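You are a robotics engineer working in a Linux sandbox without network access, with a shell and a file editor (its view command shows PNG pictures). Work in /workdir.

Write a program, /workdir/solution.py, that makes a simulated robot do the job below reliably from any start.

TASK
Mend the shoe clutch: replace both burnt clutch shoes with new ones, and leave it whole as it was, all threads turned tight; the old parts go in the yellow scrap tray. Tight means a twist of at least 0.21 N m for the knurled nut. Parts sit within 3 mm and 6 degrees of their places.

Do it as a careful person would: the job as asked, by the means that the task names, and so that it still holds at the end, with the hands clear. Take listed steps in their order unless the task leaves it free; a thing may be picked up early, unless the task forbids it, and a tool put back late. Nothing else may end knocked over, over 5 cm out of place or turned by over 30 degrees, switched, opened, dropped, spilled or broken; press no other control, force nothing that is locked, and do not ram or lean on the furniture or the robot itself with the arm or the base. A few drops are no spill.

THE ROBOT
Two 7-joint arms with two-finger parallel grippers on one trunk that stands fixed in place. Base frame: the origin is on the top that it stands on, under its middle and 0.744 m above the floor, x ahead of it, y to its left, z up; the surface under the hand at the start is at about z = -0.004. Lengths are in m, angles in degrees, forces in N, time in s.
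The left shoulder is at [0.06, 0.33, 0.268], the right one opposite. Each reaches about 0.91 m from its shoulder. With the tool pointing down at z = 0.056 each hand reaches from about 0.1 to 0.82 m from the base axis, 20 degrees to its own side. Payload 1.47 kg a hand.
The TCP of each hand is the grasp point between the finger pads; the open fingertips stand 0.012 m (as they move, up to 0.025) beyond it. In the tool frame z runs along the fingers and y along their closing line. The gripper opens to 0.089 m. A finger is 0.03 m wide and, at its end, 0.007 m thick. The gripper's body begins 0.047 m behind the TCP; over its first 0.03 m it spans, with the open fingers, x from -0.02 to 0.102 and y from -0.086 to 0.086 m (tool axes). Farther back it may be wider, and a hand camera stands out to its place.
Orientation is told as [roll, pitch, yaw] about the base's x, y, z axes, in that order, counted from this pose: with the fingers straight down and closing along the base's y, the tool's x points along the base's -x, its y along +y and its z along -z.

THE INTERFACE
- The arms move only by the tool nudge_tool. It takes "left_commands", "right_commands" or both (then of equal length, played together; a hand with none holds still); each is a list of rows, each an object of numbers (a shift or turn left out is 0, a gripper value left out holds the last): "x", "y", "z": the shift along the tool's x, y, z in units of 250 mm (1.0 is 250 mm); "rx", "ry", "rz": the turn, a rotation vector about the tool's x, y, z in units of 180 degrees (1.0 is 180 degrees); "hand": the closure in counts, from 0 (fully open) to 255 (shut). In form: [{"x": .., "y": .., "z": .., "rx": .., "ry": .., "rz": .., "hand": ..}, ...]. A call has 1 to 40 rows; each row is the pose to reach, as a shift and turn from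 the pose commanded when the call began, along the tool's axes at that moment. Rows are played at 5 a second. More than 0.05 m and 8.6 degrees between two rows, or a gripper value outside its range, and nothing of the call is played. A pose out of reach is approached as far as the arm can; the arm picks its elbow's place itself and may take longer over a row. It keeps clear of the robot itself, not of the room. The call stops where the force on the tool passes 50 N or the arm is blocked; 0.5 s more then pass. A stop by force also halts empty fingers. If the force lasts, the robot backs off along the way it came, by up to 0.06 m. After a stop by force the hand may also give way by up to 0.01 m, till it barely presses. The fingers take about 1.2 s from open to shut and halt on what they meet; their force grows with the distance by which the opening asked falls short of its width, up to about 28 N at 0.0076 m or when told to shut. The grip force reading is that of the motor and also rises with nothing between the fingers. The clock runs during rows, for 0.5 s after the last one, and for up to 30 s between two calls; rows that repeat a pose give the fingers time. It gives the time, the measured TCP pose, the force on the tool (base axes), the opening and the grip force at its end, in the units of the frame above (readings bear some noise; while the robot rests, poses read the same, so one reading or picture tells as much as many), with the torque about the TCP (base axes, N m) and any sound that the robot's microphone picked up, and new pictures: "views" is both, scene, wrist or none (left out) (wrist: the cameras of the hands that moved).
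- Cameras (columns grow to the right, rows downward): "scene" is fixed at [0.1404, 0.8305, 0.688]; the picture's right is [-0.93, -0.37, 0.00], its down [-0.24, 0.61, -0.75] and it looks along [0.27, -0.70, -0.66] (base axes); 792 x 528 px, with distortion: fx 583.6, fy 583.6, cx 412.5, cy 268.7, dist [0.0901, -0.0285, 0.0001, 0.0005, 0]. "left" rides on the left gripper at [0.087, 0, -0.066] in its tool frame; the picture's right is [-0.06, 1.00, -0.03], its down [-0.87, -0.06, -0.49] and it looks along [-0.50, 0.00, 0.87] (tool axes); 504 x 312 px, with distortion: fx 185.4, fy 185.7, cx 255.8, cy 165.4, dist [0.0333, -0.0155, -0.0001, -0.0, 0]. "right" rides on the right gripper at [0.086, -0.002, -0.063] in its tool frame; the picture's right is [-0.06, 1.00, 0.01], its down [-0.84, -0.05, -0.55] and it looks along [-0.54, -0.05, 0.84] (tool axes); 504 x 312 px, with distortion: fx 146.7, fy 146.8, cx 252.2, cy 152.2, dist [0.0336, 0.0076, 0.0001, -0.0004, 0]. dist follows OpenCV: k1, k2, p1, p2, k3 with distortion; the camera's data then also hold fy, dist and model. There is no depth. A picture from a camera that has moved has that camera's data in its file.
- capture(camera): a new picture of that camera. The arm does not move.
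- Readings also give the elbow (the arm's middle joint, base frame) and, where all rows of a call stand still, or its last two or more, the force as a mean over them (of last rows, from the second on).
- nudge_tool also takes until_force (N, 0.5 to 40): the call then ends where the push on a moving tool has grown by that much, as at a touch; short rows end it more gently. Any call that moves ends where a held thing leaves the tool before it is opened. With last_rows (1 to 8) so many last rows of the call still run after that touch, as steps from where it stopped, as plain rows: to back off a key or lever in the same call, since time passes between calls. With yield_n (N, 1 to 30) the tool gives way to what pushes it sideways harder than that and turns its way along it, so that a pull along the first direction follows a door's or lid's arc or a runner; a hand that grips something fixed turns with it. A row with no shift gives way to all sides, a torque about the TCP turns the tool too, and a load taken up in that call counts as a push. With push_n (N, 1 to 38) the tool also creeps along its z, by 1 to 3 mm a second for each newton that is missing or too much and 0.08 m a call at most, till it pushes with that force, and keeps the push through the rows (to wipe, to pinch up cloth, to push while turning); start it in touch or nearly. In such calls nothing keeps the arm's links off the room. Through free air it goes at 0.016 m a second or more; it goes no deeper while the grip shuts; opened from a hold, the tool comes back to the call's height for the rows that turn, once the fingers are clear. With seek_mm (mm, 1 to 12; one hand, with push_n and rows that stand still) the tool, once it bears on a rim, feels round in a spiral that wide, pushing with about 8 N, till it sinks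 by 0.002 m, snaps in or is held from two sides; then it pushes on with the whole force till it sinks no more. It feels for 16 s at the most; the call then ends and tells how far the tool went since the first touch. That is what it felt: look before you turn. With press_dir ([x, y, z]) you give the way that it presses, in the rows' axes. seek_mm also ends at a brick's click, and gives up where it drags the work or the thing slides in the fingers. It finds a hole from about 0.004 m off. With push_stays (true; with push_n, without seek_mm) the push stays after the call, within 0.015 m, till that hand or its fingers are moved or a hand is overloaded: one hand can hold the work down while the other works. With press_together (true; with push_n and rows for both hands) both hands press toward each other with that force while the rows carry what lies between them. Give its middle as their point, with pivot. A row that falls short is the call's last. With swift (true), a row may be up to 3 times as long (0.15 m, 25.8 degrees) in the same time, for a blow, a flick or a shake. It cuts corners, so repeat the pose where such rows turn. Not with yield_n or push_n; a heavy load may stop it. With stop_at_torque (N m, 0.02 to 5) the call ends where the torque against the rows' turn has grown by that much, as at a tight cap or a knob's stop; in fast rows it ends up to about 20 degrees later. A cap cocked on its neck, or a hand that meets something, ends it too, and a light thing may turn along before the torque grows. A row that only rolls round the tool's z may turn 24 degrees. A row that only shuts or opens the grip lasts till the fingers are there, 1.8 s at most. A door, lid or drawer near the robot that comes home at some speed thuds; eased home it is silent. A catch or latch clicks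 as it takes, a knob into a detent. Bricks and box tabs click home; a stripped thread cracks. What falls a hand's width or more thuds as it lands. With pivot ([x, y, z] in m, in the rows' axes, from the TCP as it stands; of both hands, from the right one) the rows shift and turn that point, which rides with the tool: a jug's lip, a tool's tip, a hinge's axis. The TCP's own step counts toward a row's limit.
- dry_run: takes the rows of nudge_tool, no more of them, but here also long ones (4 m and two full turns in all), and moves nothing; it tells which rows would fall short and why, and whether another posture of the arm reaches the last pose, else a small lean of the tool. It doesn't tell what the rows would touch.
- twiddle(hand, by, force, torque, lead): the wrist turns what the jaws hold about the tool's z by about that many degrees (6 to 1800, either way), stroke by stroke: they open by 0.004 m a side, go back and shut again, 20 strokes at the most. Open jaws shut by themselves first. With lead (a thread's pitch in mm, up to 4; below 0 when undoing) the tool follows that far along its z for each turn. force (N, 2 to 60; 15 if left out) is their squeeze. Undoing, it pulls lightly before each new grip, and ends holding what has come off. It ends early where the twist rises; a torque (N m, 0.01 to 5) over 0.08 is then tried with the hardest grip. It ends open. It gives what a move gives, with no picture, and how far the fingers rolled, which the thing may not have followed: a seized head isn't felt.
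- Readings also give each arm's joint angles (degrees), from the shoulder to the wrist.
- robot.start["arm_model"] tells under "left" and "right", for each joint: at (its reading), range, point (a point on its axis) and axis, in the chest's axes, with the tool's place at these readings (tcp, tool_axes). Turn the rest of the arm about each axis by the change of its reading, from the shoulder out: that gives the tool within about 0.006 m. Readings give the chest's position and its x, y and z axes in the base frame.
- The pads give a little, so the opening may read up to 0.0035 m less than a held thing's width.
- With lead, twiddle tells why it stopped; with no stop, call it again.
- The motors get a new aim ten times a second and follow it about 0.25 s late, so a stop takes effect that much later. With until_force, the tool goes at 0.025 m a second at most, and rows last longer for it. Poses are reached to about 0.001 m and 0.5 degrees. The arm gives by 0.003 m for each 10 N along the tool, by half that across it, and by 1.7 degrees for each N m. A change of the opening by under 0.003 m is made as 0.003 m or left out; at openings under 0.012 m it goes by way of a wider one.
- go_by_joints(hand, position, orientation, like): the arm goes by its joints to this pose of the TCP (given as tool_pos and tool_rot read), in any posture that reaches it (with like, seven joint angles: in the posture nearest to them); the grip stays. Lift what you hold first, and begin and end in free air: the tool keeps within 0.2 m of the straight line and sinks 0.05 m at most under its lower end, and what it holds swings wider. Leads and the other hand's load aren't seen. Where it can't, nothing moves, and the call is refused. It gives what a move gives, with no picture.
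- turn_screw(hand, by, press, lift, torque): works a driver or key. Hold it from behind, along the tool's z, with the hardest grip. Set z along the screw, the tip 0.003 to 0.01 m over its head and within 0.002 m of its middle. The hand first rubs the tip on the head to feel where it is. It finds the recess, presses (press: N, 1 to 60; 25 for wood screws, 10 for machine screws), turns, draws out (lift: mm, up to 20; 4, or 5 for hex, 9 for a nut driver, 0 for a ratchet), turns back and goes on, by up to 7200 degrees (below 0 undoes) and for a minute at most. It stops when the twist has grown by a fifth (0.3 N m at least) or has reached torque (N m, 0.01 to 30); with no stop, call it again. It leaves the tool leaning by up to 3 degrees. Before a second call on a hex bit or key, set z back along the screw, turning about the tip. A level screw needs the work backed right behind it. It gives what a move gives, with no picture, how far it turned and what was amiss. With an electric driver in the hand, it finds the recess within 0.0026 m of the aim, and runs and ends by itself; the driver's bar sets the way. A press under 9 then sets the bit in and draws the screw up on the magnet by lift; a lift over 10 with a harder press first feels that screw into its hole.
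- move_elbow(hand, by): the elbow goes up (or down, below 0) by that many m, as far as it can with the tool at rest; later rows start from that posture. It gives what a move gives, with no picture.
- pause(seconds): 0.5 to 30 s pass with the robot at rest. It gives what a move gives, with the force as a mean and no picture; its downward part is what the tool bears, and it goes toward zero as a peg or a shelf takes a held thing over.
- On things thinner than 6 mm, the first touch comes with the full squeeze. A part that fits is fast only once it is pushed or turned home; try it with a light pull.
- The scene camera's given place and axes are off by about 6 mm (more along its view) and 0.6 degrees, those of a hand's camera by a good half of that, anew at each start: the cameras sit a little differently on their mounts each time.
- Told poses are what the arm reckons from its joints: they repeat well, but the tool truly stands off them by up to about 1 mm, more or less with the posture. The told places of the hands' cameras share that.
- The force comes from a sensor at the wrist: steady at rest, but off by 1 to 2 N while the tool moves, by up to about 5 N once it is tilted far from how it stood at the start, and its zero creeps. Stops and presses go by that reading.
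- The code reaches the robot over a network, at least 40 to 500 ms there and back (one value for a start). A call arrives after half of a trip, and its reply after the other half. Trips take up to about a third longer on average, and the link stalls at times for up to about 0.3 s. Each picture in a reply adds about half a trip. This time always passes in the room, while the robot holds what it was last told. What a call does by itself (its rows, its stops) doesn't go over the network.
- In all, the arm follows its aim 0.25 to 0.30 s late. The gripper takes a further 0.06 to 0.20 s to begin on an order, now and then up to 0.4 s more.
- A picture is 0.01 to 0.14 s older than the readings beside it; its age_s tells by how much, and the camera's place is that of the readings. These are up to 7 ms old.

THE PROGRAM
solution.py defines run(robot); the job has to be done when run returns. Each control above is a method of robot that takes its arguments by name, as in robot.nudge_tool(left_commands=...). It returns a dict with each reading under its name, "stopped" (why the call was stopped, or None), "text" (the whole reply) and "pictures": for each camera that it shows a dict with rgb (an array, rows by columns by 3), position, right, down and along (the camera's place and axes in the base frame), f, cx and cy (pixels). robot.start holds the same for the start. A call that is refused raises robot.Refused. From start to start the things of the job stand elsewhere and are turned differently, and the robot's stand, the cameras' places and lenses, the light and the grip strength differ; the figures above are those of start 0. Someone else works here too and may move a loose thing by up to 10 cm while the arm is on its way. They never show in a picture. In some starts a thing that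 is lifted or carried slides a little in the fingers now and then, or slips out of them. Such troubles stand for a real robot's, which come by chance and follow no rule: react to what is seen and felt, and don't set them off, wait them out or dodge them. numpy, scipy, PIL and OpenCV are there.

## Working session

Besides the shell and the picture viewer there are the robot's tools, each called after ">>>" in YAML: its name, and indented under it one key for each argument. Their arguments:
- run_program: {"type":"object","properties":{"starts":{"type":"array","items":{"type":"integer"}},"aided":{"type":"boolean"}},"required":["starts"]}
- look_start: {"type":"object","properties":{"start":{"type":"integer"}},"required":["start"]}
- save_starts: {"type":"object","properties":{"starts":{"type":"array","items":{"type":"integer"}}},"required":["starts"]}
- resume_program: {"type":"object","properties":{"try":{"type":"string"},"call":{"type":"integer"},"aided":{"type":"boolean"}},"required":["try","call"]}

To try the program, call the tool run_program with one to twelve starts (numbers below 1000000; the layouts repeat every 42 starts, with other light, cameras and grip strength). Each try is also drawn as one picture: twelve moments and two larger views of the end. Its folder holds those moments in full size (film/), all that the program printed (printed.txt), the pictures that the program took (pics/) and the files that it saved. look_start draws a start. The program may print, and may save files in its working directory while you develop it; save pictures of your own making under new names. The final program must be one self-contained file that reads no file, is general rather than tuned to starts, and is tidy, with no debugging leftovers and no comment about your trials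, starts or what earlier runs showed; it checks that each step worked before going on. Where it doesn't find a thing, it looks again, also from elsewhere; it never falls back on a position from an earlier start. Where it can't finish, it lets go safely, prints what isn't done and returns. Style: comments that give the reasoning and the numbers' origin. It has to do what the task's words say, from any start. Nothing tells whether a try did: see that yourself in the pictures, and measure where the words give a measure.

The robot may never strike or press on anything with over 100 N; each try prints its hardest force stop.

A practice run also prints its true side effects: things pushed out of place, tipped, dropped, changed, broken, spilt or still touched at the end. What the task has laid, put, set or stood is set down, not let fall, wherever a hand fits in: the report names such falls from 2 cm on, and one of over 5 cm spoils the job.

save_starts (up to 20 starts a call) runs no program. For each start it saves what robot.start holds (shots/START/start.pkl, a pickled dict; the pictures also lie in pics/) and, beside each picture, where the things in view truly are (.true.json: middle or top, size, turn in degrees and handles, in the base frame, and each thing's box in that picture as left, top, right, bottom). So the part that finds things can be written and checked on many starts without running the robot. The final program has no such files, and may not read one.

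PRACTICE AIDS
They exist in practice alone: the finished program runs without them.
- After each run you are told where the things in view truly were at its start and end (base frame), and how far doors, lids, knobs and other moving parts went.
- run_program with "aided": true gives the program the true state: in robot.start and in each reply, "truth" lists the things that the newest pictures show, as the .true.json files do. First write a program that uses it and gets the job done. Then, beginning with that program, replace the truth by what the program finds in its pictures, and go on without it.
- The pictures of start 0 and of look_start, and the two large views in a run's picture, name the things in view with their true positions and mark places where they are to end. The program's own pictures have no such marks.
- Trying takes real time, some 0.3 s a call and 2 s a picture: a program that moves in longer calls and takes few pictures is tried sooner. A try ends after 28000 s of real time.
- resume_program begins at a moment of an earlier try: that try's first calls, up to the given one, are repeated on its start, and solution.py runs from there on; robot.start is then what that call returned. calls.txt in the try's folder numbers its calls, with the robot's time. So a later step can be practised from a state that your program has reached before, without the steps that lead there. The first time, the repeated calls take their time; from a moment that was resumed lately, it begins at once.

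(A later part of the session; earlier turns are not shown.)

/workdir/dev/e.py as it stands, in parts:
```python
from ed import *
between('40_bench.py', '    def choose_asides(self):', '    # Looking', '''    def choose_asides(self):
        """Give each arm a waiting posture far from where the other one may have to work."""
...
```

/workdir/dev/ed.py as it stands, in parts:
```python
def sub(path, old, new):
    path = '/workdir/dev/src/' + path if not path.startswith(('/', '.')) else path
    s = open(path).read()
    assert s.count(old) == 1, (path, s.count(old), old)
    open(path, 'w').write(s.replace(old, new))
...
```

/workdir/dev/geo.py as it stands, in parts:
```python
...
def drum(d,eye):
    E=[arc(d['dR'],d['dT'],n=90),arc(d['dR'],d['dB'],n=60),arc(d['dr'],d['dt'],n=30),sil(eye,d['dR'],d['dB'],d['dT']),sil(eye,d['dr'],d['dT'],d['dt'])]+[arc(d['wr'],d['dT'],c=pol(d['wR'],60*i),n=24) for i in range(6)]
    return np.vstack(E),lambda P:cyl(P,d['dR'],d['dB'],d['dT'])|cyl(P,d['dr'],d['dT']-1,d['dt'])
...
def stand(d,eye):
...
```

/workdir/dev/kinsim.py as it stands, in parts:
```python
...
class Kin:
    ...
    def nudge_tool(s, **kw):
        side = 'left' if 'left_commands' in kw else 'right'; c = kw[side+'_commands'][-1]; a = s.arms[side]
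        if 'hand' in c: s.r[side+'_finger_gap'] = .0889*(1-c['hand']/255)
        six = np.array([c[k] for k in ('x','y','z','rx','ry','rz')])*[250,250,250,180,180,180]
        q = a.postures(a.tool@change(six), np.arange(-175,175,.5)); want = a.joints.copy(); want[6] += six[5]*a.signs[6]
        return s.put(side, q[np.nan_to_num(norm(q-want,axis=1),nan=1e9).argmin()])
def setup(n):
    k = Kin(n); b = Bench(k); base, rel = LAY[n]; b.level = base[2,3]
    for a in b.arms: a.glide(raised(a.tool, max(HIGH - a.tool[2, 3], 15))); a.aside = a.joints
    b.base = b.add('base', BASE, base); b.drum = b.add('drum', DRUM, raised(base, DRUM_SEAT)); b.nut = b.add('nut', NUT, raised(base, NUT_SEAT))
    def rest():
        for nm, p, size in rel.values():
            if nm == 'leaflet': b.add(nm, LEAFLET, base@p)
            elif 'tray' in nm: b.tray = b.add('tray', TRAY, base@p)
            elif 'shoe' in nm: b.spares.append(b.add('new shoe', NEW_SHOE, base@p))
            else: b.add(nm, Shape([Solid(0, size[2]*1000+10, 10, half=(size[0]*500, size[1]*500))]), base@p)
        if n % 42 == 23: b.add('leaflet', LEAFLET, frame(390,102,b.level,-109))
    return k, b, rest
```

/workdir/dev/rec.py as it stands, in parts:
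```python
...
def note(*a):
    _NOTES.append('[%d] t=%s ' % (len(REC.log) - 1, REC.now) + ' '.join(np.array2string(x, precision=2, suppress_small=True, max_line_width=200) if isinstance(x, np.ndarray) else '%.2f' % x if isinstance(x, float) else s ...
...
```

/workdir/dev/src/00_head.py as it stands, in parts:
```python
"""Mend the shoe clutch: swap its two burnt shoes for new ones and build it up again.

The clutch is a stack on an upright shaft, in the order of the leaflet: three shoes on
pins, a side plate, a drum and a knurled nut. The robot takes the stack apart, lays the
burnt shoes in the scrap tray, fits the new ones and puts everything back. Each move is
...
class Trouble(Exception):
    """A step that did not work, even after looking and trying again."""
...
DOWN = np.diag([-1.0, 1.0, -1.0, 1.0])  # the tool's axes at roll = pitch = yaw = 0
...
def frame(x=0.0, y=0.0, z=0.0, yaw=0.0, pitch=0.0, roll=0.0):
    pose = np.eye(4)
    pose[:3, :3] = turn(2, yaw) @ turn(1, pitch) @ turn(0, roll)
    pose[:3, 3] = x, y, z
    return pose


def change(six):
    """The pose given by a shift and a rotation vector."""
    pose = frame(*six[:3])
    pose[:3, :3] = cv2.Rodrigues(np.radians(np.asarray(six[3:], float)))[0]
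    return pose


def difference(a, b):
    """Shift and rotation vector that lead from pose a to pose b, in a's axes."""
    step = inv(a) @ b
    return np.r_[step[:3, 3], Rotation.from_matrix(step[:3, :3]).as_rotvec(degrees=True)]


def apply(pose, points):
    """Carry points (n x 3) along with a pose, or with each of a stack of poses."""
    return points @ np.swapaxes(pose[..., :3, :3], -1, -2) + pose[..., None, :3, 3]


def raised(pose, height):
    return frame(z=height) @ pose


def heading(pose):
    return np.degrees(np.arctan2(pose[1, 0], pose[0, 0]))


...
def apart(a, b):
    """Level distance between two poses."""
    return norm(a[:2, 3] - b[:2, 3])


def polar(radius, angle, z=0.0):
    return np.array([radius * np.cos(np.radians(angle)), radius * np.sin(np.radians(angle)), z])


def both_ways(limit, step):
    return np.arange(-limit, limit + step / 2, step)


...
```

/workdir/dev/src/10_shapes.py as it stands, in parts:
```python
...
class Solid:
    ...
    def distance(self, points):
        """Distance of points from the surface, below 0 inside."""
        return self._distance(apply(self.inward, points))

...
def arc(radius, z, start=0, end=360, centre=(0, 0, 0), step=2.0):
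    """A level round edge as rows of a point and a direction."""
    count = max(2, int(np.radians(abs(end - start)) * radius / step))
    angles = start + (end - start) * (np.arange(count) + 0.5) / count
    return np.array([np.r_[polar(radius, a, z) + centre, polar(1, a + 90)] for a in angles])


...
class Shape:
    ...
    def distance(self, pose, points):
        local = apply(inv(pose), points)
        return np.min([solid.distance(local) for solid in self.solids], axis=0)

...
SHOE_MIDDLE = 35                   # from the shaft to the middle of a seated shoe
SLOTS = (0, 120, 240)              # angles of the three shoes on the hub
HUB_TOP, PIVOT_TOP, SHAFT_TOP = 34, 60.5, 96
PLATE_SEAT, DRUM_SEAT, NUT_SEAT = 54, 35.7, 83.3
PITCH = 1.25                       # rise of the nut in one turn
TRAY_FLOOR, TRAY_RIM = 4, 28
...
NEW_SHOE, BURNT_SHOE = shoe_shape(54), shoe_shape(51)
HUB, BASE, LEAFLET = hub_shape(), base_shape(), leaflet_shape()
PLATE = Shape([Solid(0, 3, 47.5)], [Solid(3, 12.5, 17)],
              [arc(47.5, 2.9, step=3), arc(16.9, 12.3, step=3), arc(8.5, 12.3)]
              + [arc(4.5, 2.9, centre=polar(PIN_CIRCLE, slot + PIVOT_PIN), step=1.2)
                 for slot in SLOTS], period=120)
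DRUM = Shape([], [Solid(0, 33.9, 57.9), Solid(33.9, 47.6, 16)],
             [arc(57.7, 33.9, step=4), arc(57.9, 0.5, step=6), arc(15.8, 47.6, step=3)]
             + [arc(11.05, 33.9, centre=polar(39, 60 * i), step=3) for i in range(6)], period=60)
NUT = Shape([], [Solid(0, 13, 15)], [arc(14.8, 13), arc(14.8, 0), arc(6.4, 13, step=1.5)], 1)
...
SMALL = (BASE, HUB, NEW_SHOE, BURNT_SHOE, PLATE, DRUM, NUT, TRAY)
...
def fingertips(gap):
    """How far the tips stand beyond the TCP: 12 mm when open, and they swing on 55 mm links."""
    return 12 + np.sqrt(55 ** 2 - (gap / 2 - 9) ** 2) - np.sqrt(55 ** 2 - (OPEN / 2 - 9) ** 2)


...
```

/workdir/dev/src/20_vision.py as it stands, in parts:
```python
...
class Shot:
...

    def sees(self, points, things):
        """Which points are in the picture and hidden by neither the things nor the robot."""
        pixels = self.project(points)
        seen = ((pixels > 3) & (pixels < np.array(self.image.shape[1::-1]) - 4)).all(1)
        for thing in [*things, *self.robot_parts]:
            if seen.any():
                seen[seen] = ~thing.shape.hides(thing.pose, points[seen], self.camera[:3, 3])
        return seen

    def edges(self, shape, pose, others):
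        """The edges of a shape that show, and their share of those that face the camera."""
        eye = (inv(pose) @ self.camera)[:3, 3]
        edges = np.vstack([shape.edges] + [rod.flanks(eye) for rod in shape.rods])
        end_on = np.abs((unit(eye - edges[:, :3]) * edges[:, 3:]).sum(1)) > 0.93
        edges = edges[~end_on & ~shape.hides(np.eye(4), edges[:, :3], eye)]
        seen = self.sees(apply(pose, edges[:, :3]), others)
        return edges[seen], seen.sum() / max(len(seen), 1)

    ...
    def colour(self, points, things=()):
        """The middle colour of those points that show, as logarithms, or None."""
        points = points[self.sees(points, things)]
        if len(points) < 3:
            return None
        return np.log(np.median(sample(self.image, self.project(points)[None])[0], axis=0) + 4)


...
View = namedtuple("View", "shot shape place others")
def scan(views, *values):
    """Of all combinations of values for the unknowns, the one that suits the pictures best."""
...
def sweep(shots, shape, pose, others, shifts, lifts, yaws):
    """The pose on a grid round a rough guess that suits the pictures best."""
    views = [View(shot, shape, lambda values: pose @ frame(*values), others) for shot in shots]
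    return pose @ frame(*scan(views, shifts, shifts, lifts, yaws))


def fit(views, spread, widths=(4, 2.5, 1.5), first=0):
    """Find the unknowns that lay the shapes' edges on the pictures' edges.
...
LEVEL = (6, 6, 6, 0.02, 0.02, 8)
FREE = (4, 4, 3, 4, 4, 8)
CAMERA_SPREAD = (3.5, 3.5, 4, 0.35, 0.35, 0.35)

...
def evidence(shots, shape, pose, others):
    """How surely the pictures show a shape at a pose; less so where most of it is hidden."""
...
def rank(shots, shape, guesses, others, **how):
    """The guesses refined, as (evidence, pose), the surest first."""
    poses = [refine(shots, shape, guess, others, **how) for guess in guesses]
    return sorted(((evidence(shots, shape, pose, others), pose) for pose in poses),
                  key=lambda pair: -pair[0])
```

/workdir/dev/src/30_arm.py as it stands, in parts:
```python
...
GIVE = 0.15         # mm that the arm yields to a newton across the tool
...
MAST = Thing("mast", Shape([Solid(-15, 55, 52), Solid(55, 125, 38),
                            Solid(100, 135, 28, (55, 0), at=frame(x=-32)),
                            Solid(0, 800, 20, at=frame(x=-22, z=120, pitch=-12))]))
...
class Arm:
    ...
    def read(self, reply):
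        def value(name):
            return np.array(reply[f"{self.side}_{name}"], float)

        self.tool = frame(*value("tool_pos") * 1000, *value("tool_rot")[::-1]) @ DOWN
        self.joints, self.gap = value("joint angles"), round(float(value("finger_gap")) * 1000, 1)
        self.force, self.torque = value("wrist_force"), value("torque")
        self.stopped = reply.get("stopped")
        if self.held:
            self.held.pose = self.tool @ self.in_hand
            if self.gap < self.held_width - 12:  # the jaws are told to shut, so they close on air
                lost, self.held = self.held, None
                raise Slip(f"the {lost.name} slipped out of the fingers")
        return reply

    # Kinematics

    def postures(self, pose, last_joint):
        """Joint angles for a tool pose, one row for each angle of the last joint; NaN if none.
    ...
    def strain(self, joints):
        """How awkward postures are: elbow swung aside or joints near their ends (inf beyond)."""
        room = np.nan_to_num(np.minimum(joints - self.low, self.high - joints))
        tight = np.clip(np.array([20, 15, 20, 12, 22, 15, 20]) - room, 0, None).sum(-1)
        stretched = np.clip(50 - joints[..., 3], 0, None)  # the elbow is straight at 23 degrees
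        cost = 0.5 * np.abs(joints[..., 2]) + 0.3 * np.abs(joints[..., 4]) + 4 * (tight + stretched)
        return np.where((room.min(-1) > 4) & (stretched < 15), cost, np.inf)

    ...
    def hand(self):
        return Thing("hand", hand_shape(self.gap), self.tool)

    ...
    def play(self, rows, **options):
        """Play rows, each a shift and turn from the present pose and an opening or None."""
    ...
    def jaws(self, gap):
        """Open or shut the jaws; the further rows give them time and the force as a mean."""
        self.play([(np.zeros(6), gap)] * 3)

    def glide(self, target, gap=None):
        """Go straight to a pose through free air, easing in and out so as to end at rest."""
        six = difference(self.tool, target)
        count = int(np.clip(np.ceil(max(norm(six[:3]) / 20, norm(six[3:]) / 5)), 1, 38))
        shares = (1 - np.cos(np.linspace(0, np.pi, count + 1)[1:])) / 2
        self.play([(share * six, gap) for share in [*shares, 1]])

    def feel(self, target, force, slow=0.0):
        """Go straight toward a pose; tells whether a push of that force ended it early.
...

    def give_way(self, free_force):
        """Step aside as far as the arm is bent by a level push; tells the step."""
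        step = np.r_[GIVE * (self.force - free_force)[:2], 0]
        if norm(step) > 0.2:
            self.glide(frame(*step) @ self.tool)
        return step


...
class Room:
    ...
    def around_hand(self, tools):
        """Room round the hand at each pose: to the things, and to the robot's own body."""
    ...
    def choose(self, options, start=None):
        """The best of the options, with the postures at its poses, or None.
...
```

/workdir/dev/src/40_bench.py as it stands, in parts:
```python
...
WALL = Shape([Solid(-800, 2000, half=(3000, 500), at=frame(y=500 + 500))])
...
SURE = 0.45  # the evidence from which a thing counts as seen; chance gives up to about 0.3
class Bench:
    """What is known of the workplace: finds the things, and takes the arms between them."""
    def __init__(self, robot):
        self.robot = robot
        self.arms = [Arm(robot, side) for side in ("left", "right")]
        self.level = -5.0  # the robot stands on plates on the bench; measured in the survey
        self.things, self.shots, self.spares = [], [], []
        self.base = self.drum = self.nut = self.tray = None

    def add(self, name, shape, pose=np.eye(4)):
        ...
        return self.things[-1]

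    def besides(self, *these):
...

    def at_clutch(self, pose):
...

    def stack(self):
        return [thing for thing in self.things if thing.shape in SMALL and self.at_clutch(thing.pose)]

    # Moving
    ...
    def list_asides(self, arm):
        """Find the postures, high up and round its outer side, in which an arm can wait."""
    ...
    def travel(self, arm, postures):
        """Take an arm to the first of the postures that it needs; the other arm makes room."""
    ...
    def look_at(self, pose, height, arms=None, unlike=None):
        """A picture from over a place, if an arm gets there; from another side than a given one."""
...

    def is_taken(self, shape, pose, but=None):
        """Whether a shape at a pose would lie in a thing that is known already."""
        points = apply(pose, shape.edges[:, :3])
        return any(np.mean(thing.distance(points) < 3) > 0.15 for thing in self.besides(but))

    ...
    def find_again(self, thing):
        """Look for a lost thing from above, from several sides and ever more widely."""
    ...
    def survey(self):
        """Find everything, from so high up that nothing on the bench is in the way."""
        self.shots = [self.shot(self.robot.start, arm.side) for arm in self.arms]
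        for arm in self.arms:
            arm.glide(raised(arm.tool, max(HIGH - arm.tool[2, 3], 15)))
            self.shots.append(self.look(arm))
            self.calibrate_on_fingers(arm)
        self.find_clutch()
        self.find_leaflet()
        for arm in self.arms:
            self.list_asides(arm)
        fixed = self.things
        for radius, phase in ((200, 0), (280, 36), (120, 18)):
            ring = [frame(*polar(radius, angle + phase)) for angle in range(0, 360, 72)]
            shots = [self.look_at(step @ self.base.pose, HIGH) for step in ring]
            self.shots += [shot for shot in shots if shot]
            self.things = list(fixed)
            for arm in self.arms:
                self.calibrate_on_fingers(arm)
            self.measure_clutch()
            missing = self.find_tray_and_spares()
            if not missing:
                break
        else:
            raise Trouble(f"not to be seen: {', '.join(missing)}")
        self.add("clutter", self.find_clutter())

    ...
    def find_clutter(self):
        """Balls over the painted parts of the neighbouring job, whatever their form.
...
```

View /workdir/dev/s1.png

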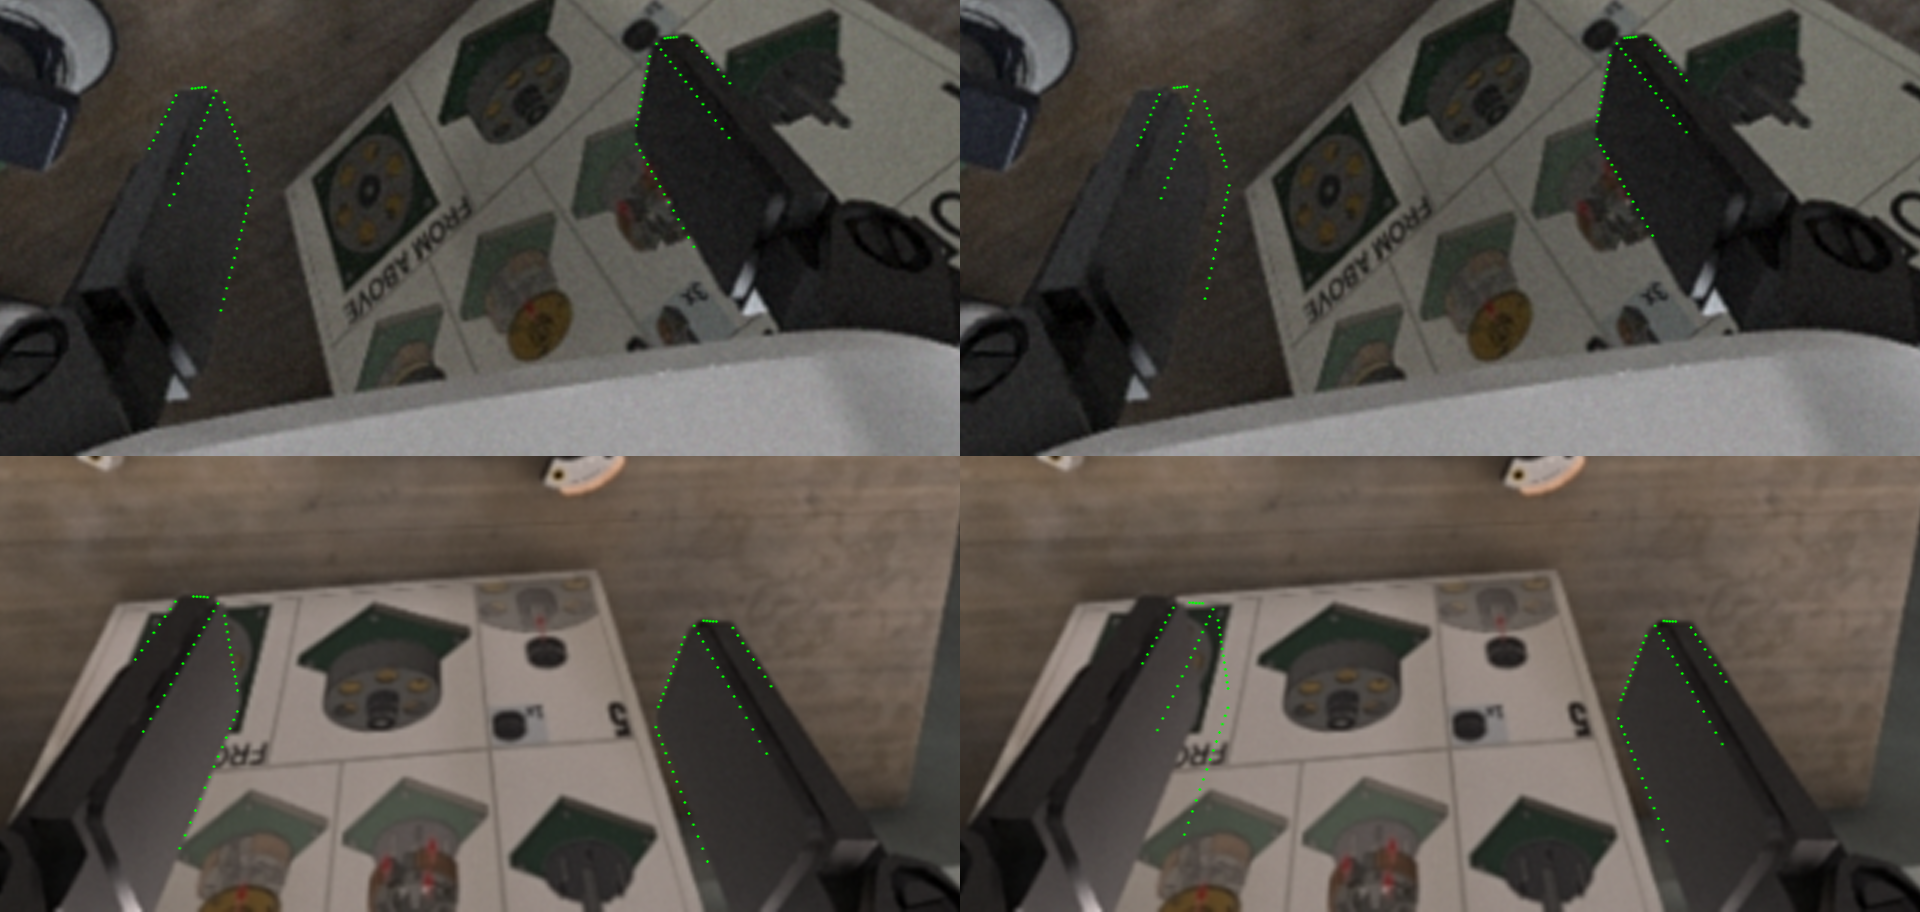

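```bash
cd /workdir/dev && python3 - <<'E'
from ed import *
sub('20_vision.py', "def sees(self, points, things):", "def sees(self, points, things, but=None):")
sub('20_vision.py', """        for thing in [*things, *self.robot_parts]:
""", """        for thing in [*things, *(part for part in self.robot_parts if part.shape is not but)]:
""")
sub('20_vision.py', "seen = self.sees(apply(pose, edges[:, :3]), others)", "seen = self.sees(apply(pose, edges[:, :3]), others, but=shape)")
E
cat > src/50_handling.py <<'E'
# ----------------------------------------------------------------------------- handling

# A way to hold a part: the tool's pose in the part's frame, the width between the pads, the
# opening on the way to it, and what it costs against the best grip.
Grip = namedtuple("Grip", "tool width opening cost")
Hold = namedtuple("Hold", "cost arm grip pose postures")


def grip_across(width, tips, yaw, x=0.0, lean=0, cost=0):
    """The grip whose fingertips stand so high over the part's foot; leaning, their corners."""
    tips += 15 * abs(np.sin(np.radians(lean)))
    tool = frame(x, 0, tips, yaw, lean) @ frame(z=fingertips(width)) @ DOWN
    return Grip(tool, width, min(width + 16, 87), cost)


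# Nut, drum and plate are held round their bosses. On the hub a shoe can only be held by the
# outer corners of its ends, with the fingers 2.5 mm outward so that they miss its neighbours.
GRIPS = {shape: [grip_across(width, tips, yaw) for yaw in range(0, 360, 15)]
         for shape, width, tips in ((NUT, 30, 2.3), (DRUM, 32, 35.9), (PLATE, 34, 5.2))}
GRIPS[NEW_SHOE] = GRIPS[BURNT_SHOE] = [grip_across(77, 4, yaw, 2.5) for yaw in (0, 180)]
# These will do to fetch a shoe out of a tight spot on the bench.
FETCHING = [grip_across(width, 3, yaw + half, x, lean, cost + 2 * abs(lean))
            for width, yaw, x, cost in ((77, 0, -2, 0), (33, 90, 2.6, 20))
            for half in (0, 180) for lean in (0, 12, -12, 25, -25)]

TOUCH = 5  # a push that is surely one: the force reading is off by up to 2 N on the move


class Handler(Bench):
    """Takes parts and sets them down, checking each step."""

    def over(self, pose):
        """The pose from which a part is lowered: clear of the shaft, or of a parked drum."""
        height = SHAFT_TOP + 16 if self.at_clutch(pose) else 62
        return raised(pose, self.level + height - pose[2, 3])

    # Planning

    def hold(self, arm, grip, thing, pose):
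        """How an arm can bring a thing to a pose or take it from there, or None."""
        near = [thing] + self.stack() * int(self.at_clutch(pose))
        near += [self.tray] * int(apart(pose, self.tray.pose) < 40)
        room = self.room(arm, grip.opening, (thing.shape, inv(grip.tool)), near)
        choice = room.choose([(grip.cost, [self.over(pose) @ grip.tool, pose @ grip.tool])], arm.joints)
        return choice and Hold(choice.cost, arm, grip, pose, choice.postures)

    def holds(self, thing, poses, ways):
        """All holds of a thing at these poses in these ways (arm and grip), the best first."""
        holds = (self.hold(arm, grip, thing, pose) for arm, grip in ways for pose in poses)
        return sorted(filter(None, holds), key=lambda hold: hold.cost)

    def ways(self, grips):
        return list(itertools.product(self.arms, grips))

    def free_spots(self, thing):
        """Poses on the bare bench near the clutch, leaving room for the hand round each shoe."""
        steps = both_ways(240, 40)
        spots = apply(self.base.pose, np.array([(x, y, 0) for x in steps for y in steps]))
        for other in [*self.besides(thing), MAST, *(arm.column for arm in self.arms)]:
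            air = np.min([other.distance(spots + [0, 0, z]) for z in (5, 50, 110)], axis=0)
            wide = other.shape in (NEW_SHOE, BURNT_SHOE) or other is self.clutter
            spots = spots[air > thing.shape.radius + (60 if wide else 20)]
        return [frame(*spot, yaw) for spot in spots for yaw in range(0, 360, 60)]

    def plan(self, thing, targets):
        """The hold by which to take a thing so that the same hand can bring it to a target."""
        best, least = None, np.inf
        picks = self.holds(thing, [thing.pose], self.ways(GRIPS[thing.shape]))
        for count, pick in enumerate(picks):
            if pick.cost >= least or (best and count * len(targets) > 200):
                break
            puts = self.holds(thing, targets, [(pick.arm, pick.grip)])
            if puts and pick.cost + puts[0].cost < least:
                best, least = pick, pick.cost + puts[0].cost
        return best

    def plan_relay(self, thing, targets):
        """For a thing that no hand can bring all the way: a hold, and the spots to leave it at."""
        grips = GRIPS[thing.shape]
        onward = [(put.arm, put.grip) for put in self.holds(thing, targets, self.ways(grips))[:2]]
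        if grips is GRIPS[NEW_SHOE] and not self.at_clutch(thing.pose):
            grips = FETCHING

        def spots():
            holds = self.holds(thing, self.free_spots(thing), onward)
            return [hold.pose for hold in holds if hold.cost < holds[0].cost + 50]

        handy = spots()
        for pick in self.holds(thing, [thing.pose], self.ways(grips)):
            if self.holds(thing, handy, [(pick.arm, pick.grip)]):
                return pick, spots
        raise Trouble(f"no hand has room to move the {thing.name}")

    # Taking

    def move(self, thing, targets, put=None):
        """Bring a thing to one of the poses that targets() lists, trying again where need be."""
        for _ in range(10):
            pick = self.plan(thing, targets())
            relay = not pick
            if relay:
                pick, spots = self.plan_relay(thing, targets())
            try:
                if not self.reach(pick, thing) or not self.lift(pick, thing):
                    continue
                if relay:
                    self.put(pick, spots)
                elif (put or self.put)(pick, targets):
                    return
            except Slip as slip:
                print(f"Note: {slip}; looking for it.")
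                self.let_go(pick)
                self.find_again(thing)
        raise Trouble(f"the {thing.name} could not be moved")

    def reach(self, hold, thing):
        """Look at a thing from just over it and shut the jaws on it; tells whether they hold it."""
        arm, grip = hold.arm, hold.grip
        if abs(arm.gap - grip.opening) > 3:
            arm.jaws(grip.opening)
        self.travel(arm, hold.postures)
        shot = self.look(arm)
        if self.at_clutch(thing.pose):
            self.realign([shot])
        if not self.track([shot], thing):
            self.find_again(thing)
            return False
        if self.take_stock(shot, thing) or not alike(hold.pose, thing.pose, 6, 8):
            return False
        tool = thing.pose @ grip.tool
        arm.glide(self.over(thing.pose) @ grip.tool)
        free_force = arm.force
        if not arm.feel(tool, TOUCH, slow=6):
            arm.jaws(0)
            if abs(arm.gap - grip.width) < 4:  # the pads give by up to 3.5 mm
                thing.pose = frame(*arm.give_way(free_force)) @ thing.pose
                return True
        self.let_go(hold)
        return False

    def lift(self, hold, thing):
        """Draw a gripped thing straight up; what sits tight gets a firmer pull, step by step."""
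        arm = hold.arm
        arm.carry(thing, inv(hold.grip.tool))
        top = self.over(thing.pose) @ hold.grip.tool
        for force in (12, 20, 32):
            if not arm.feel(top, force):
                return True
        self.let_go(hold)
        return False

    def let_go(self, hold):
        """Open the jaws and rise till they are clear."""
        arm = hold.arm
        arm.held = None
        arm.jaws(hold.grip.opening)
        part = arm.tool @ inv(hold.grip.tool)
        rise = self.over(part)[2, 3] - part[2, 3]
        if rise > 1:
            arm.feel(raised(arm.tool, rise), 2 * TOUCH)

    # Setting down

    def measure_in_hand(self, shot):
        """See how the held thing sits in the fingers now: it may have sunk, swung or turned."""
        arm, thing = shot.arm, shot.arm.held

        def place(six):
            return arm.tool @ change(six) @ arm.in_hand

        others = self.besides(thing)
        views = [View(shot, thing.shape, place, others)]
        turns = both_ways(8, 4) if thing.shape.period > 20 else [0]
        first = scan(views, both_ways(4.5, 1.5), [0], both_ways(4.5, 1.5), [0], both_ways(12, 3), turns)
        poses = [place(fit(views, GRIPPED, (2.5, 1.5, 1.5), guess)) for guess in (0, first)]
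        score, pose = max(((evidence([shot], thing.shape, pose, others), pose) for pose in poses),
                          key=lambda pair: pair[0])
        if score > SURE:
            arm.carry(thing, inv(arm.tool) @ pose)

    def bring(self, hold, targets):
        """Carry the held thing till it hangs true over the best target; tells that target."""
        arm, thing = hold.arm, hold.arm.held
        for _ in range(4):
            puts = self.holds(thing, targets(), [(arm, hold.grip)])
            if not puts:
                break
            self.travel(arm, puts[0].postures)
            target = puts[0].pose
            on_base = inv(self.base.pose) @ target
            for _ in range(3):
                shot = self.look(arm)
                self.measure_in_hand(shot)
                if self.at_clutch(target):
                    self.realign([shot])
                    target = self.base.pose @ on_base
                elif self.take_stock(shot):
                    break
                settled = alike(thing.pose, self.over(target), 2, 2)
                arm.glide(self.over(target) @ inv(arm.in_hand))
                if settled:
                    return target
        raise Trouble(f"the {thing.name} cannot be brought over its place")

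    def lower(self, arm, target, within=1.5):
        """Lower the held thing till it bears; tells whether that is at the target's height."""
        def short():
            return arm.held.pose[2, 3] - target[2, 3]

        arm.feel(raised(target, -4) @ inv(arm.in_hand), TOUCH, slow=10)
        if short() > within and self.at_clutch(target):
            for _ in range(3):  # once for each of the rims that it may catch on
                arm.seek()
                arm.feel(raised(arm.tool, -short() - 4), TOUCH, slow=10)
                if short() < within:
                    break
        return short() < within

    def put(self, hold, targets):
        """Set the held thing down on a target; tells whether it is then seen to lie there."""
        arm, thing = hold.arm, hold.arm.held
        for _ in range(3):
            target = self.bring(hold, targets)
            if self.lower(arm, target, 1.5 if self.at_clutch(target) else 5):
                self.let_go(hold)
                thing.pose = target
                if not self.track([self.look(arm)], thing):
                    self.find_again(thing)
                return alike(thing.pose, target, *((2.5, 4) if self.at_clutch(target) else (12, 25)))
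            arm.feel(self.over(thing.pose) @ inv(arm.in_hand), 4 * TOUCH)
        raise Trouble(f"the {thing.name} does not go home")
E
cat > src/60_job.py <<'E'
# ---------------------------------------------------------------------------------- job

TIGHT = 0.32  # N m: half as much again as the 0.21 that is asked for


class Repair(Handler):
    """The steps of the job."""

    def __init__(self, robot):
        super().__init__(robot)
        self.plate = self.hub = None
        self.burnt = []
        self.seats = {}  # where each part that was taken off belongs, in the frame of the base
        self.undone = 0  # how far the nut was turned till it came off

    def seat_of(self, thing):
        return self.base.pose @ self.seats[thing]

    def note_seat(self, thing):
        self.seats[thing] = inv(self.base.pose) @ thing.pose

    def look_closely(self, arms=None):
        """Two pictures of the clutch from nearby, from opposite sides."""
        first = self.look_at(self.base.pose, 150, arms)
        return [first, self.look_at(self.base.pose, 150, [first.arm], first)] if first else []

    def prepare(self):
        """Find everything, and make sure of the reach before anything is taken apart."""
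        self.survey()
        shoe = self.spares[0]
        if not self.holds(shoe, self.tray_slots(shoe), self.ways(GRIPS[NEW_SHOE])):
            raise Trouble("the tray is out of reach")
        if not all(self.holds(shoe, [shoe.pose], self.ways(FETCHING)) for shoe in self.spares):
            raise Trouble("a new shoe is out of reach")
        turner = self.plan_strokes(self.nut.pose, -1)[0].arm
        for arm in (self.other(turner), turner):
            self.shots += self.look_closely([arm])
        self.measure_clutch()

    # The nut

    def plan_strokes(self, pose, way):
        """The hold from which the nut can be turned farthest that way, and that stroke.

        A stroke only rolls the last joint, so the arm stays put and the hand sweeps round.
        """
        plans, last = [], both_ways(150, 5)
        for arm in self.arms:
            for hold in self.holds(self.nut, [pose], [(arm, grip) for grip in GRIPS[NUT]])[:2]:
                rolls = (last - hold.postures[-1][6]) * arm.signs[6]
                tools = np.array([hold.grip.tool @ frame(yaw=roll) for roll in rolls])
                room = self.room(arm, hold.grip.opening, near=self.stack())
                free = np.min([room.around_hand(at @ tools) for at in (pose, self.over(pose))], (0, 1))
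                for i, j in itertools.permutations(range(len(last)), 2):
                    stroke, air = way * (rolls[j] - rolls[i]), free[min(i, j):max(i, j) + 1].min()
                    if 30 < stroke < 176 and air > 3:
                        cost = hold.cost - stroke + 0.1 * abs(last[i] + last[j]) + 4 * max(12 - air, 0)
                        plans.append((cost, arm, hold.grip._replace(tool=tools[i]), way * stroke))
        for _, arm, grip, stroke in sorted(plans, key=lambda plan: plan[0]):
            hold = self.hold(arm, grip, self.nut, pose)
            if hold:
                return hold, stroke
        raise Trouble("no hand has room to turn the nut")

    def grip_nut(self, way):
        for _ in range(3):
            hold, stroke = self.plan_strokes(self.nut.pose, way)
            if self.reach(hold, self.nut):
                return hold, stroke
        raise Trouble("the nut cannot be gripped")

    def undo_nut(self):
        """Turn the nut back under a light pull, which lets off when the thread does."""
        self.note_seat(self.nut)
        hold, stroke = self.grip_nut(-1)
        arm, rise = hold.arm, -PITCH * stroke / 360
        while self.undone < 12 * 360:  # the nut is only 10 pitches high
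            slack = arm.force
            arm.roll(stroke, 2 + rise)  # 2 mm make a pull of 6 N
            self.undone -= stroke
            if slack[2] - arm.force[2] < 2.5:
                if not arm.feel(raised(arm.tool, 6), TOUCH):
                    break
            else:
                arm.give_way(slack, 0.5)  # half a turn off centre bends the arm twice as far
            self.nut.pose = raised(self.seat_of(self.nut), PITCH * self.undone / 360)
            sink = (self.nut.pose @ hold.grip.tool - arm.tool)[2, 3]
            arm.roll(-stroke, sink, hold.grip.width + 10)
            if abs(arm.gap - hold.grip.width) > 4:
                raise Trouble("the jaws have missed the nut")
        else:
            raise Trouble("the nut does not come off")
        self.lift(hold, self.nut)
        self.put(hold, lambda: self.free_spots(self.nut))

    def set_nut_on(self, hold, targets):
        """Stand the nut on the start of its thread."""
        target = self.bring(hold, targets)
        if not self.lower(hold.arm, target, 2):
            raise Trouble("the nut does not go onto the shaft")
        self.let_go(hold)
        self.nut.pose = target
        return True

    def do_up_nut(self):
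        def thread_start():
            pose = raised(self.seat_of(self.nut), PITCH * self.undone / 360)
            return [pose @ frame(yaw=yaw) for yaw in range(0, 360, 30)]

        self.move(self.nut, thread_start, self.set_nut_on)
        hold, stroke = self.grip_nut(1)
        arm, sink, done = hold.arm, PITCH * stroke / 360, 0
        while done < self.undone + 3 * 360:
            slack, rest = arm.force, arm.twist
            arm.roll(stroke, -1 - sink, step=22 if done + stroke < self.undone - 360 else 6,
                     stop_at_torque=0.1)
            if arm.stopped:
                break
            done += stroke
            arm.give_way(slack, 0.5)
            arm.roll(-stroke, 1, hold.grip.width + 10)
        else:
            raise Trouble("the nut does not come tight")
        for _ in range(30):
            if arm.twist - rest > TIGHT:
                break
            arm.roll(1.5, 0)
        self.let_go(hold)
        self.look(arm)

    # The stack

    def park(self, thing):
        self.note_seat(thing)
        self.move(thing, lambda: self.free_spots(thing))

    def put_back(self, thing):
        self.move(thing, lambda: [self.seat_of(thing)])

    def find_plate(self):
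        """The plate's three holes also tell how the hub's pins stand."""
        shots = self.look_closely()
        self.realign(shots)
        pose = sweep(shots, PLATE, raised(self.base.pose, PLATE_SEAT), self.things, [0], [0],
                     range(0, 120, 2))
        score, pose = rank(shots, PLATE, [pose], self.things)[0]
        if score < SURE:
            raise Trouble("the side plate is not to be seen")
        self.hub = self.add("hub", HUB, frame(*self.base.pose[:3, 3], heading(pose)))
        self.plate = self.add("side plate", PLATE, raised(self.hub.pose, PLATE_SEAT))

    def find_burnt_shoes(self):
        """The burnt shoes are the two that look much darker than the third."""
        shots = self.look_closely()
        poses = [self.hub.pose @ frame(*polar(SHOE_MIDDLE, slot, HUB_TOP), slot) for slot in SLOTS]
        top = np.vstack([arc(radius, 20, -25, 18, (-SHOE_MIDDLE, 0, 0)) for radius in (34, 42)])

        def brightness(pose):
            colours = [shot.colour(apply(pose, top[:, :3]), self.things) for shot in shots]
            return np.mean([colour for colour in colours if colour is not None])

        poses.sort(key=brightness)
        if not brightness(poses[2]) - brightness(poses[1]) > 0.2:
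            raise Trouble("there is no telling which shoes are burnt")
        self.burnt = [self.add("burnt shoe", BURNT_SHOE, pose) for pose in poses[:2]]
        self.add("good shoe", NEW_SHOE, poses[2])
        self.realign(shots)
        for shoe in self.burnt:
            self.note_seat(shoe)

    def tray_slots(self, shoe):
        """Two shoes lie side by side along the tray, where the open fingers clear its rim."""
        slots = [self.tray.pose @ frame(0, y, TRAY_FLOOR, yaw) for y in (24, -24) for yaw in (90, -90)]
        return [slot for slot in slots
                if all(apart(slot, other.pose) > 36 for other in self.burnt if other is not shoe)]

    def scrap_burnt_shoes(self):
        for shoe in self.burnt:
            self.move(shoe, functools.partial(self.tray_slots, shoe))

    def fit_new_shoes(self):
        def empty_seats():
            seats = [self.seat_of(old) for old in self.burnt]
            return [seat for seat in seats
                    if all(apart(seat, other.pose) > 20 for other in self.spares if other is not shoe)]

        for shoe in self.spares:
            self.move(shoe, empty_seats)

    def clear_hands(self):
        for arm in self.arms:
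            if arm.tool[2, 3] < self.level + 160:
                arm.feel(raised(arm.tool, self.level + 180 - arm.tool[2, 3]), 2 * TOUCH)

    def steps(self):
        return [("find the parts", self.prepare),
                ("undo the nut", self.undo_nut),
                ("take off the drum", lambda: self.park(self.drum)),
                ("find the side plate", self.find_plate),
                ("take off the side plate", lambda: self.park(self.plate)),
                ("find the burnt shoes", self.find_burnt_shoes),
                ("lay the burnt shoes in the tray", self.scrap_burnt_shoes),
                ("fit the new shoes", self.fit_new_shoes),
                ("put back the side plate", lambda: self.put_back(self.plate)),
                ("put back the drum", lambda: self.put_back(self.drum)),
                ("tighten the nut", self.do_up_nut)]


def run(robot):
    repair = Repair(robot)
    steps = repair.steps()
    try:
        while steps:
            steps[0][1]()
            del steps[0]
        print("The clutch is mended.")
    except (Trouble, robot.Refused) as trouble:
        print(f"Stopped: {trouble}. Not done: {', '.join(name for name, _ in steps)}.")
    repair.clear_hands()
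E
python3 - <<'E'
from ed import *
sub('00_head.py', '''def polar(radius''', '''def alike(a, b, distance, angle):
    six = difference(a, b)
    return norm(six[:3]) < distance and norm(six[3:]) < angle


def polar(radius''')
sub('20_vision.py', "FREE = (4, 4, 3, 4, 4, 8)\n", "GRIPPED = (3, 0.5, 3, 0.7, 5, 5)  # in the tool's axes: the pads allow little across them\nBOLTED = (1.5, 1.5, 0.3, 0.02, 0.02, 0.7)\n")
sub('30_arm.py', '''    def give_way(self, free_force):
        """Step aside as far as the arm is bent by a level push; tells the step."""
        step = np.r_[GIVE * (self.force - free_force)[:2], 0]
''', '''    def seek(self):
        """Feel round for the hole or pin on whose rim the held thing bears."""
        self.play([(np.zeros(6), None)] * 3, push_n=8, seek_mm=3)

    def roll(self, angle, rise, opening=None, step=22, **options):
        """Rise a little and roll the hand; with an opening, let go for that and grip anew."""
        angles = np.linspace(0, angle, int(np.ceil(abs(angle) / step)) + 1)
        rows = [([0, 0, -rise, 0, 0, part], opening) for part in angles]
        if opening:
            rows = [(np.zeros(6), opening), *rows, rows[-1]]
        self.play(rows + [(rows[-1][0], 0)] * 3, **options)

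    def give_way(self, free_force, share=1.0):
        """Step aside as far as the arm is bent by a level push; tells the step."""
        step = np.r_[share * GIVE * (self.force - free_force)[:2], 0]
''')
sub('30_arm.py', """        self.force, self.torque = value("wrist_force"), value("torque")
""", """        self.force = value("wrist_force")
        self.twist = -value("torque") @ self.tool[:3, 2]  # what the hand exerts round its axis
""")
sub('30_arm.py', """        return reply

    # Kinematics
""", """
    def carry(self, thing, in_hand):
        self.held, self.in_hand, self.held_width = thing, in_hand, self.gap
        thing.pose = self.tool @ in_hand

    # Kinematics
""")
sub('40_bench.py', "self.base = self.drum = self.nut = self.tray = None", "self.base = self.drum = self.nut = self.tray = self.clutter = None")
sub('40_bench.py', 'self.add("clutter", self.find_clutter())', 'self.clutter = self.add("clutter", self.find_clutter())')
sub('40_bench.py', '''    def is_taken(self''', '''    def realign(self, shots):
        """Shift the clutch to where these pictures show it.

        An arm truly stands up to 1 mm off its readings, differently in each posture, and its
        camera shares that. So the clutch is measured from where the hand is about to work.
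        """
        base, stack = self.base.pose, self.stack()

        def place(thing, six):
            return base @ change(six) @ inv(base) @ thing.pose

        views = [View(shot, thing.shape, functools.partial(place, thing), self.besides(thing))
                 for shot in shots for thing in stack]
        x, y, z, _, _, yaw = fit(views, BOLTED, (2.5, 1.5, 1.5))
        for thing in stack:
            thing.pose = place(thing, [x, y, z, 0, 0, yaw])

    def is_taken(self''')
sub('40_bench.py', """        return [thing for thing in self.things if thing.shape in SMALL and self.at_clutch(thing.pose)]
""", """        lying = self.besides(*(arm.held for arm in self.arms))
        return [thing for thing in lying if thing.shape in SMALL and self.at_clutch(thing.pose)]
""")
E
cat >> rec.py <<'E'
def _spy(cls, name, tell):
    f = getattr(cls, name)
    def g(self, *a, **k):
        pre = tell(self, None, None, *a, **k); r = f(self, *a, **k); tell(self, pre, [r], *a, **k); return r
    setattr(cls, name, g)
def _t_realign(s, pre, r, shots):
    if r is None: return s.base.pose
    note('realign', shots[0].arm.side, (s.base.pose - pre)[:3, 3], heading(s.base.pose) - heading(pre), '->', s.base.pose[:3, 3])
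def _t_inhand(s, pre, r, shot):
    a = shot.arm
    if r is None: return a.in_hand
    note('in hand', a.held.name, difference(np.eye(4), a.in_hand @ inv(pre)), 'ev', float(evidence([shot], a.held.shape, a.held.pose, s.besides(a.held))), 'gap', a.gap)
def _t_track(s, pre, r, shots, thing, *a, **k):
    if r is None: return thing.pose
    note('track', thing.name, r[0], difference(pre, thing.pose)[[0, 1, 2, 5]], 'ev', float(evidence(shots, thing.shape, thing.pose, s.besides(thing))))
def _t_play(s, pre, r, rows, **k):
    if r is not None: note('  play', s.side, len(rows), np.asarray(rows[-1][0], float), rows[-1][1], k, '-> z', s.tool[2, 3], 'gap', s.gap, 'F', s.force, 'T', float(s.twist), 'j7', s.joints[6], 'STOP' if s.stopped else '')
def _t_lower(s, pre, r, arm, target, *a, **k):
    if r is not None: note('lower', arm.held.name, r[0], difference(target, arm.held.pose))
def _t_reach(s, pre, r, hold, thing):
    note('REACH' if r is None else 'reached %s' % r[0], thing.name, hold.arm.side, 'cost', float(hold.cost), thing.pose[:3, 3])
def _t_bring(s, pre, r, hold, targets):
    if r is not None: note('BROUGHT', r[0][:3, 3], heading(r[0]))
for _c, _n, _t in ((Bench, 'realign', _t_realign), (Handler, 'measure_in_hand', _t_inhand), (Bench, 'track', _t_track), (Arm, 'play', _t_play), (Handler, 'lower', _t_lower), (Handler, 'reach', _t_reach), (Handler, 'bring', _t_bring)): _spy(_c, _n, _t)
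E
cat > t.py <<'E'
"""whole job on the kinematic stand-in"""
from kinsim import *
import time, traceback
S_=lambda arm: type('S',(),dict(hand=arm.hand(), arm=arm))
class Sim(Repair):
    def look(s, arm): return S_(arm)
    def track(s,*a,**k): return True
    def take_stock(s,*a,**k): return False
    def realign(s,*a): pass
    def measure_in_hand(s,*a): pass
    def measure_clutch(s): pass
    def survey(s): pass
    def undo_nut(s):
        s.note_seat(s.nut); h,st=s.grip_nut(-1); s.o+='N%d '%st; s.undone=2300; s.lift(h,s.nut); s.put(h,lambda: s.free_spots(s.nut))
    def do_up_nut(s):
        s.move(s.nut,lambda:[s.seat_of(s.nut)@frame(z=8,yaw=y) for y in range(0,360,30)]); h,st=s.grip_nut(1); s.o+='N%d '%st
    def find_plate(s):
        s.look_closely(); s.hub=s.add('hub',HUB,s.base.pose@frame(yaw=30)); s.plate=s.add('side plate',PLATE,raised(s.hub.pose,PLATE_SEAT))
    def find_burnt_shoes(s):
        s.look_closely(); P=[s.hub.pose @ frame(*polar(SHOE_MIDDLE, slot, HUB_TOP), slot) for slot in SLOTS]
        s.burnt=[s.add('burnt shoe',BURNT_SHOE,p) for p in P[:2]]; s.add('good',NEW_SHOE,P[2]); [s.note_seat(x) for x in s.burnt]
    def reach(s,h,t):
        s.robot.width=h.grip.width; s.o+='%s%s%.0f'%(t.name[0],h.arm.side[0].upper(),h.cost); return super().reach(h,t)
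    def lower(s,arm,target,*a):
        s.o+='>%s '%('C' if s.at_clutch(target) else 'T' if apart(target,s.tray.pose)<40 else 'p'); arm.glide(target@inv(arm.in_hand)); return True
    def check_work(s): pass
for n in [int(a) for a in sys.argv[1:]]:
    t=time.time(); k,b,rest = setup(n,Sim); b.o=''
    b.add('wall', WALL, b.base.pose); [b.list_asides(a) for a in b.arms]; rest()
    try:
        for name,f in b.steps(): f()
    except Trouble as e: b.o+=' !!'+name+': '+str(e)
    print(n,b.o,'| %d calls %.0f deg %.0fs'%(k.calls,k.deg,time.time()-t),flush=True)
E
python3 - <<'E'
from ed import *
sub('./kinsim.py', "def setup(n):\n    k = Kin(n); b = Bench(k)", "def setup(n, cls=Bench):\n    k = Kin(n); b = cls(k)")
sub('./kinsim.py', ".0889*(1-c['hand']/255)", "max(.0889*(1-c['hand']/255), getattr(s,'width',0)/1000*(c['hand']==255))")
E
python3 t.py 0 1 2 3 4
```

```text
0 nR9N-175 >p dR6>p sR24>p bL73>T  !!lay the burnt shoes in the tray: no hand has room to move the burnt shoe | 26 calls 1785 deg 3s
1 nR26N-175 >p dR4>p sR24>p bL29>T bL21>T nL17>C nL19>C sR7>C dR6>C nR5>C nR12N175  | 45 calls 3101 deg 5s
2 nR9N-175 >p dR4>p sR23>p bL22>T bL53>T nR19>C nR50>C sR65>C dR6>C nR4>C nR4N175  | 46 calls 3050 deg 10s
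3 nR26N-175 >p dR4>p sR24>p bL60>T bL49>T nR16>C nR48>C sR7>C dR5>C nR2>C nR9N175  | 44 calls 3334 deg 4s
4 nR2N-175 >p dR6>p sR24>p bR12>p bL31>T  !!lay the burnt shoes in the tray: no hand has room to move the burnt shoe | 34 calls 2400 deg 26s
```

```bash
cd /workdir/dev && cat > t2.py <<'E'
import sys; A=sys.argv[1:]; sys.argv=sys.argv[:1]
from t import *
for n in map(int,A):
    k,b,rest = setup(n,Sim); b.o=''
    b.add('wall', WALL, b.base.pose); [b.list_asides(a) for a in b.arms]; rest()
    b.things=b.besides(b.drum,b.nut); b.find_plate(); b.things=b.besides(b.plate); b.find_burnt_shoes()
    for sh in b.burnt:
        o=''
        for arm,g in b.ways(GRIPS[BURNT_SHOE]):
            h=b.hold(arm,g,sh,sh.pose)
            room=b.room(arm,g.opening,(sh.shape,inv(g.tool)),b.stack())
            tools=np.array([b.over(sh.pose)@g.tool,sh.pose@g.tool])
            st=np.stack([arm.strain(arm.postures(t,np.arange(-170,171,2.))) for t in tools]).max(0).min()
            tr=b.holds(sh,b.tray_slots(sh),[(arm,g)])
            o+=' | %s %4s hand %3.0f %3.0f strain %3.0f tray %s'%(arm.side[0],h and round(h.cost),*np.min(room.around_hand(tools),axis=1),st,[round(x.cost) for x in tr])
        print(n,'%4.0f'%heading(sh.pose),o)
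E
python3 t2.py 0 4 33 23 17 12
```

```text
0  -60  | l  116 hand  17 171 strain  89 tray [83, 85] | l   62 hand  17 179 strain  45 tray [74, 92] | r   34 hand  17 179 strain   2 tray [] | r   16 hand  17 179 strain   2 tray []
0   60  | l   21 hand  17 155 strain   2 tray [83, 85] | l   22 hand  17 155 strain   2 tray [74, 92] | r   80 hand  17 188 strain  44 tray [] | r   26 hand  17 225 strain   1 tray []
4  -48  | l None hand  17  11 strain inf tray [56, 60, 153, 161] | l None hand  17  57 strain inf tray [54, 62, 151, 181] | r   49 hand  11 190 strain   1 tray [] | r   14 hand  17 190 strain   1 tray []
4   72  | l None hand  17  -2 strain inf tray [56, 60, 153, 161] | l None hand  17  -2 strain inf tray [54, 62, 151, 181] | r None hand  -2 209 strain  41 tray [] | r None hand  -2 257 strain   0 tray []
33  -50  | l None hand  17   2 strain inf tray [28, 30, 47, 50] | l None hand  17  44 strain inf tray [24, 34, 46, 51] | r   76 hand   2 197 strain   1 tray [] | r   14 hand  17 197 strain   1 tray []
33   70  | l None hand  17  -8 strain inf tray [28, 30, 47, 50] | l None hand  17  -8 strain inf tray [24, 34, 46, 51] | r None hand  -8 217 strain  36 tray [] | r None hand  -8 268 strain   2 tray []
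23  -95  | l None hand  17  28 strain inf tray [27, 30, 39, 54] | l None hand  17  28 strain inf tray [29, 37, 40, 45] | r   26 hand  17 200 strain   2 tray [] | r   71 hand  17 162 strain  31 tray []
23   25  | l None hand  17  28 strain inf tray [27, 30, 39, 54] | l None hand  17  55 strain inf tray [29, 37, 40, 45] | r   21 hand  17 218 strain   2 tray [] | r   31 hand  17 263 strain   2 tray []
17  -49  | l  110 hand  17  31 strain  77 tray [53, 55, 88, 89] | l   94 hand  17  73 strain  77 tray [51, 57, 86, 90] | r   16 hand  17 214 strain   1 tray [] | r   34 hand  17 214 strain   1 tray []
17   71  | l None hand  17  20 strain inf tray [53, 55, 88, 89] | l None hand  17  20 strain inf tray [51, 57, 86, 90] | r   61 hand  17 233 strain  45 tray [] | r   22 hand  17 281 strain   1 tray []
12  -51  | l   72 hand  17  42 strain  46 tray [91, 93] | l   59 hand  17  90 strain  32 tray [87, 96] | r   20 hand  17 176 strain   0 tray [] | r   38 hand  17 176 strain   0 tray []
12   69  | l None hand  17  27 strain inf tray [91, 93] | l None hand  17  27 strain inf tray [87, 96] | r   52 hand  17 192 strain  37 tray [] | r   27 hand  17 239 strain   1 tray []
```

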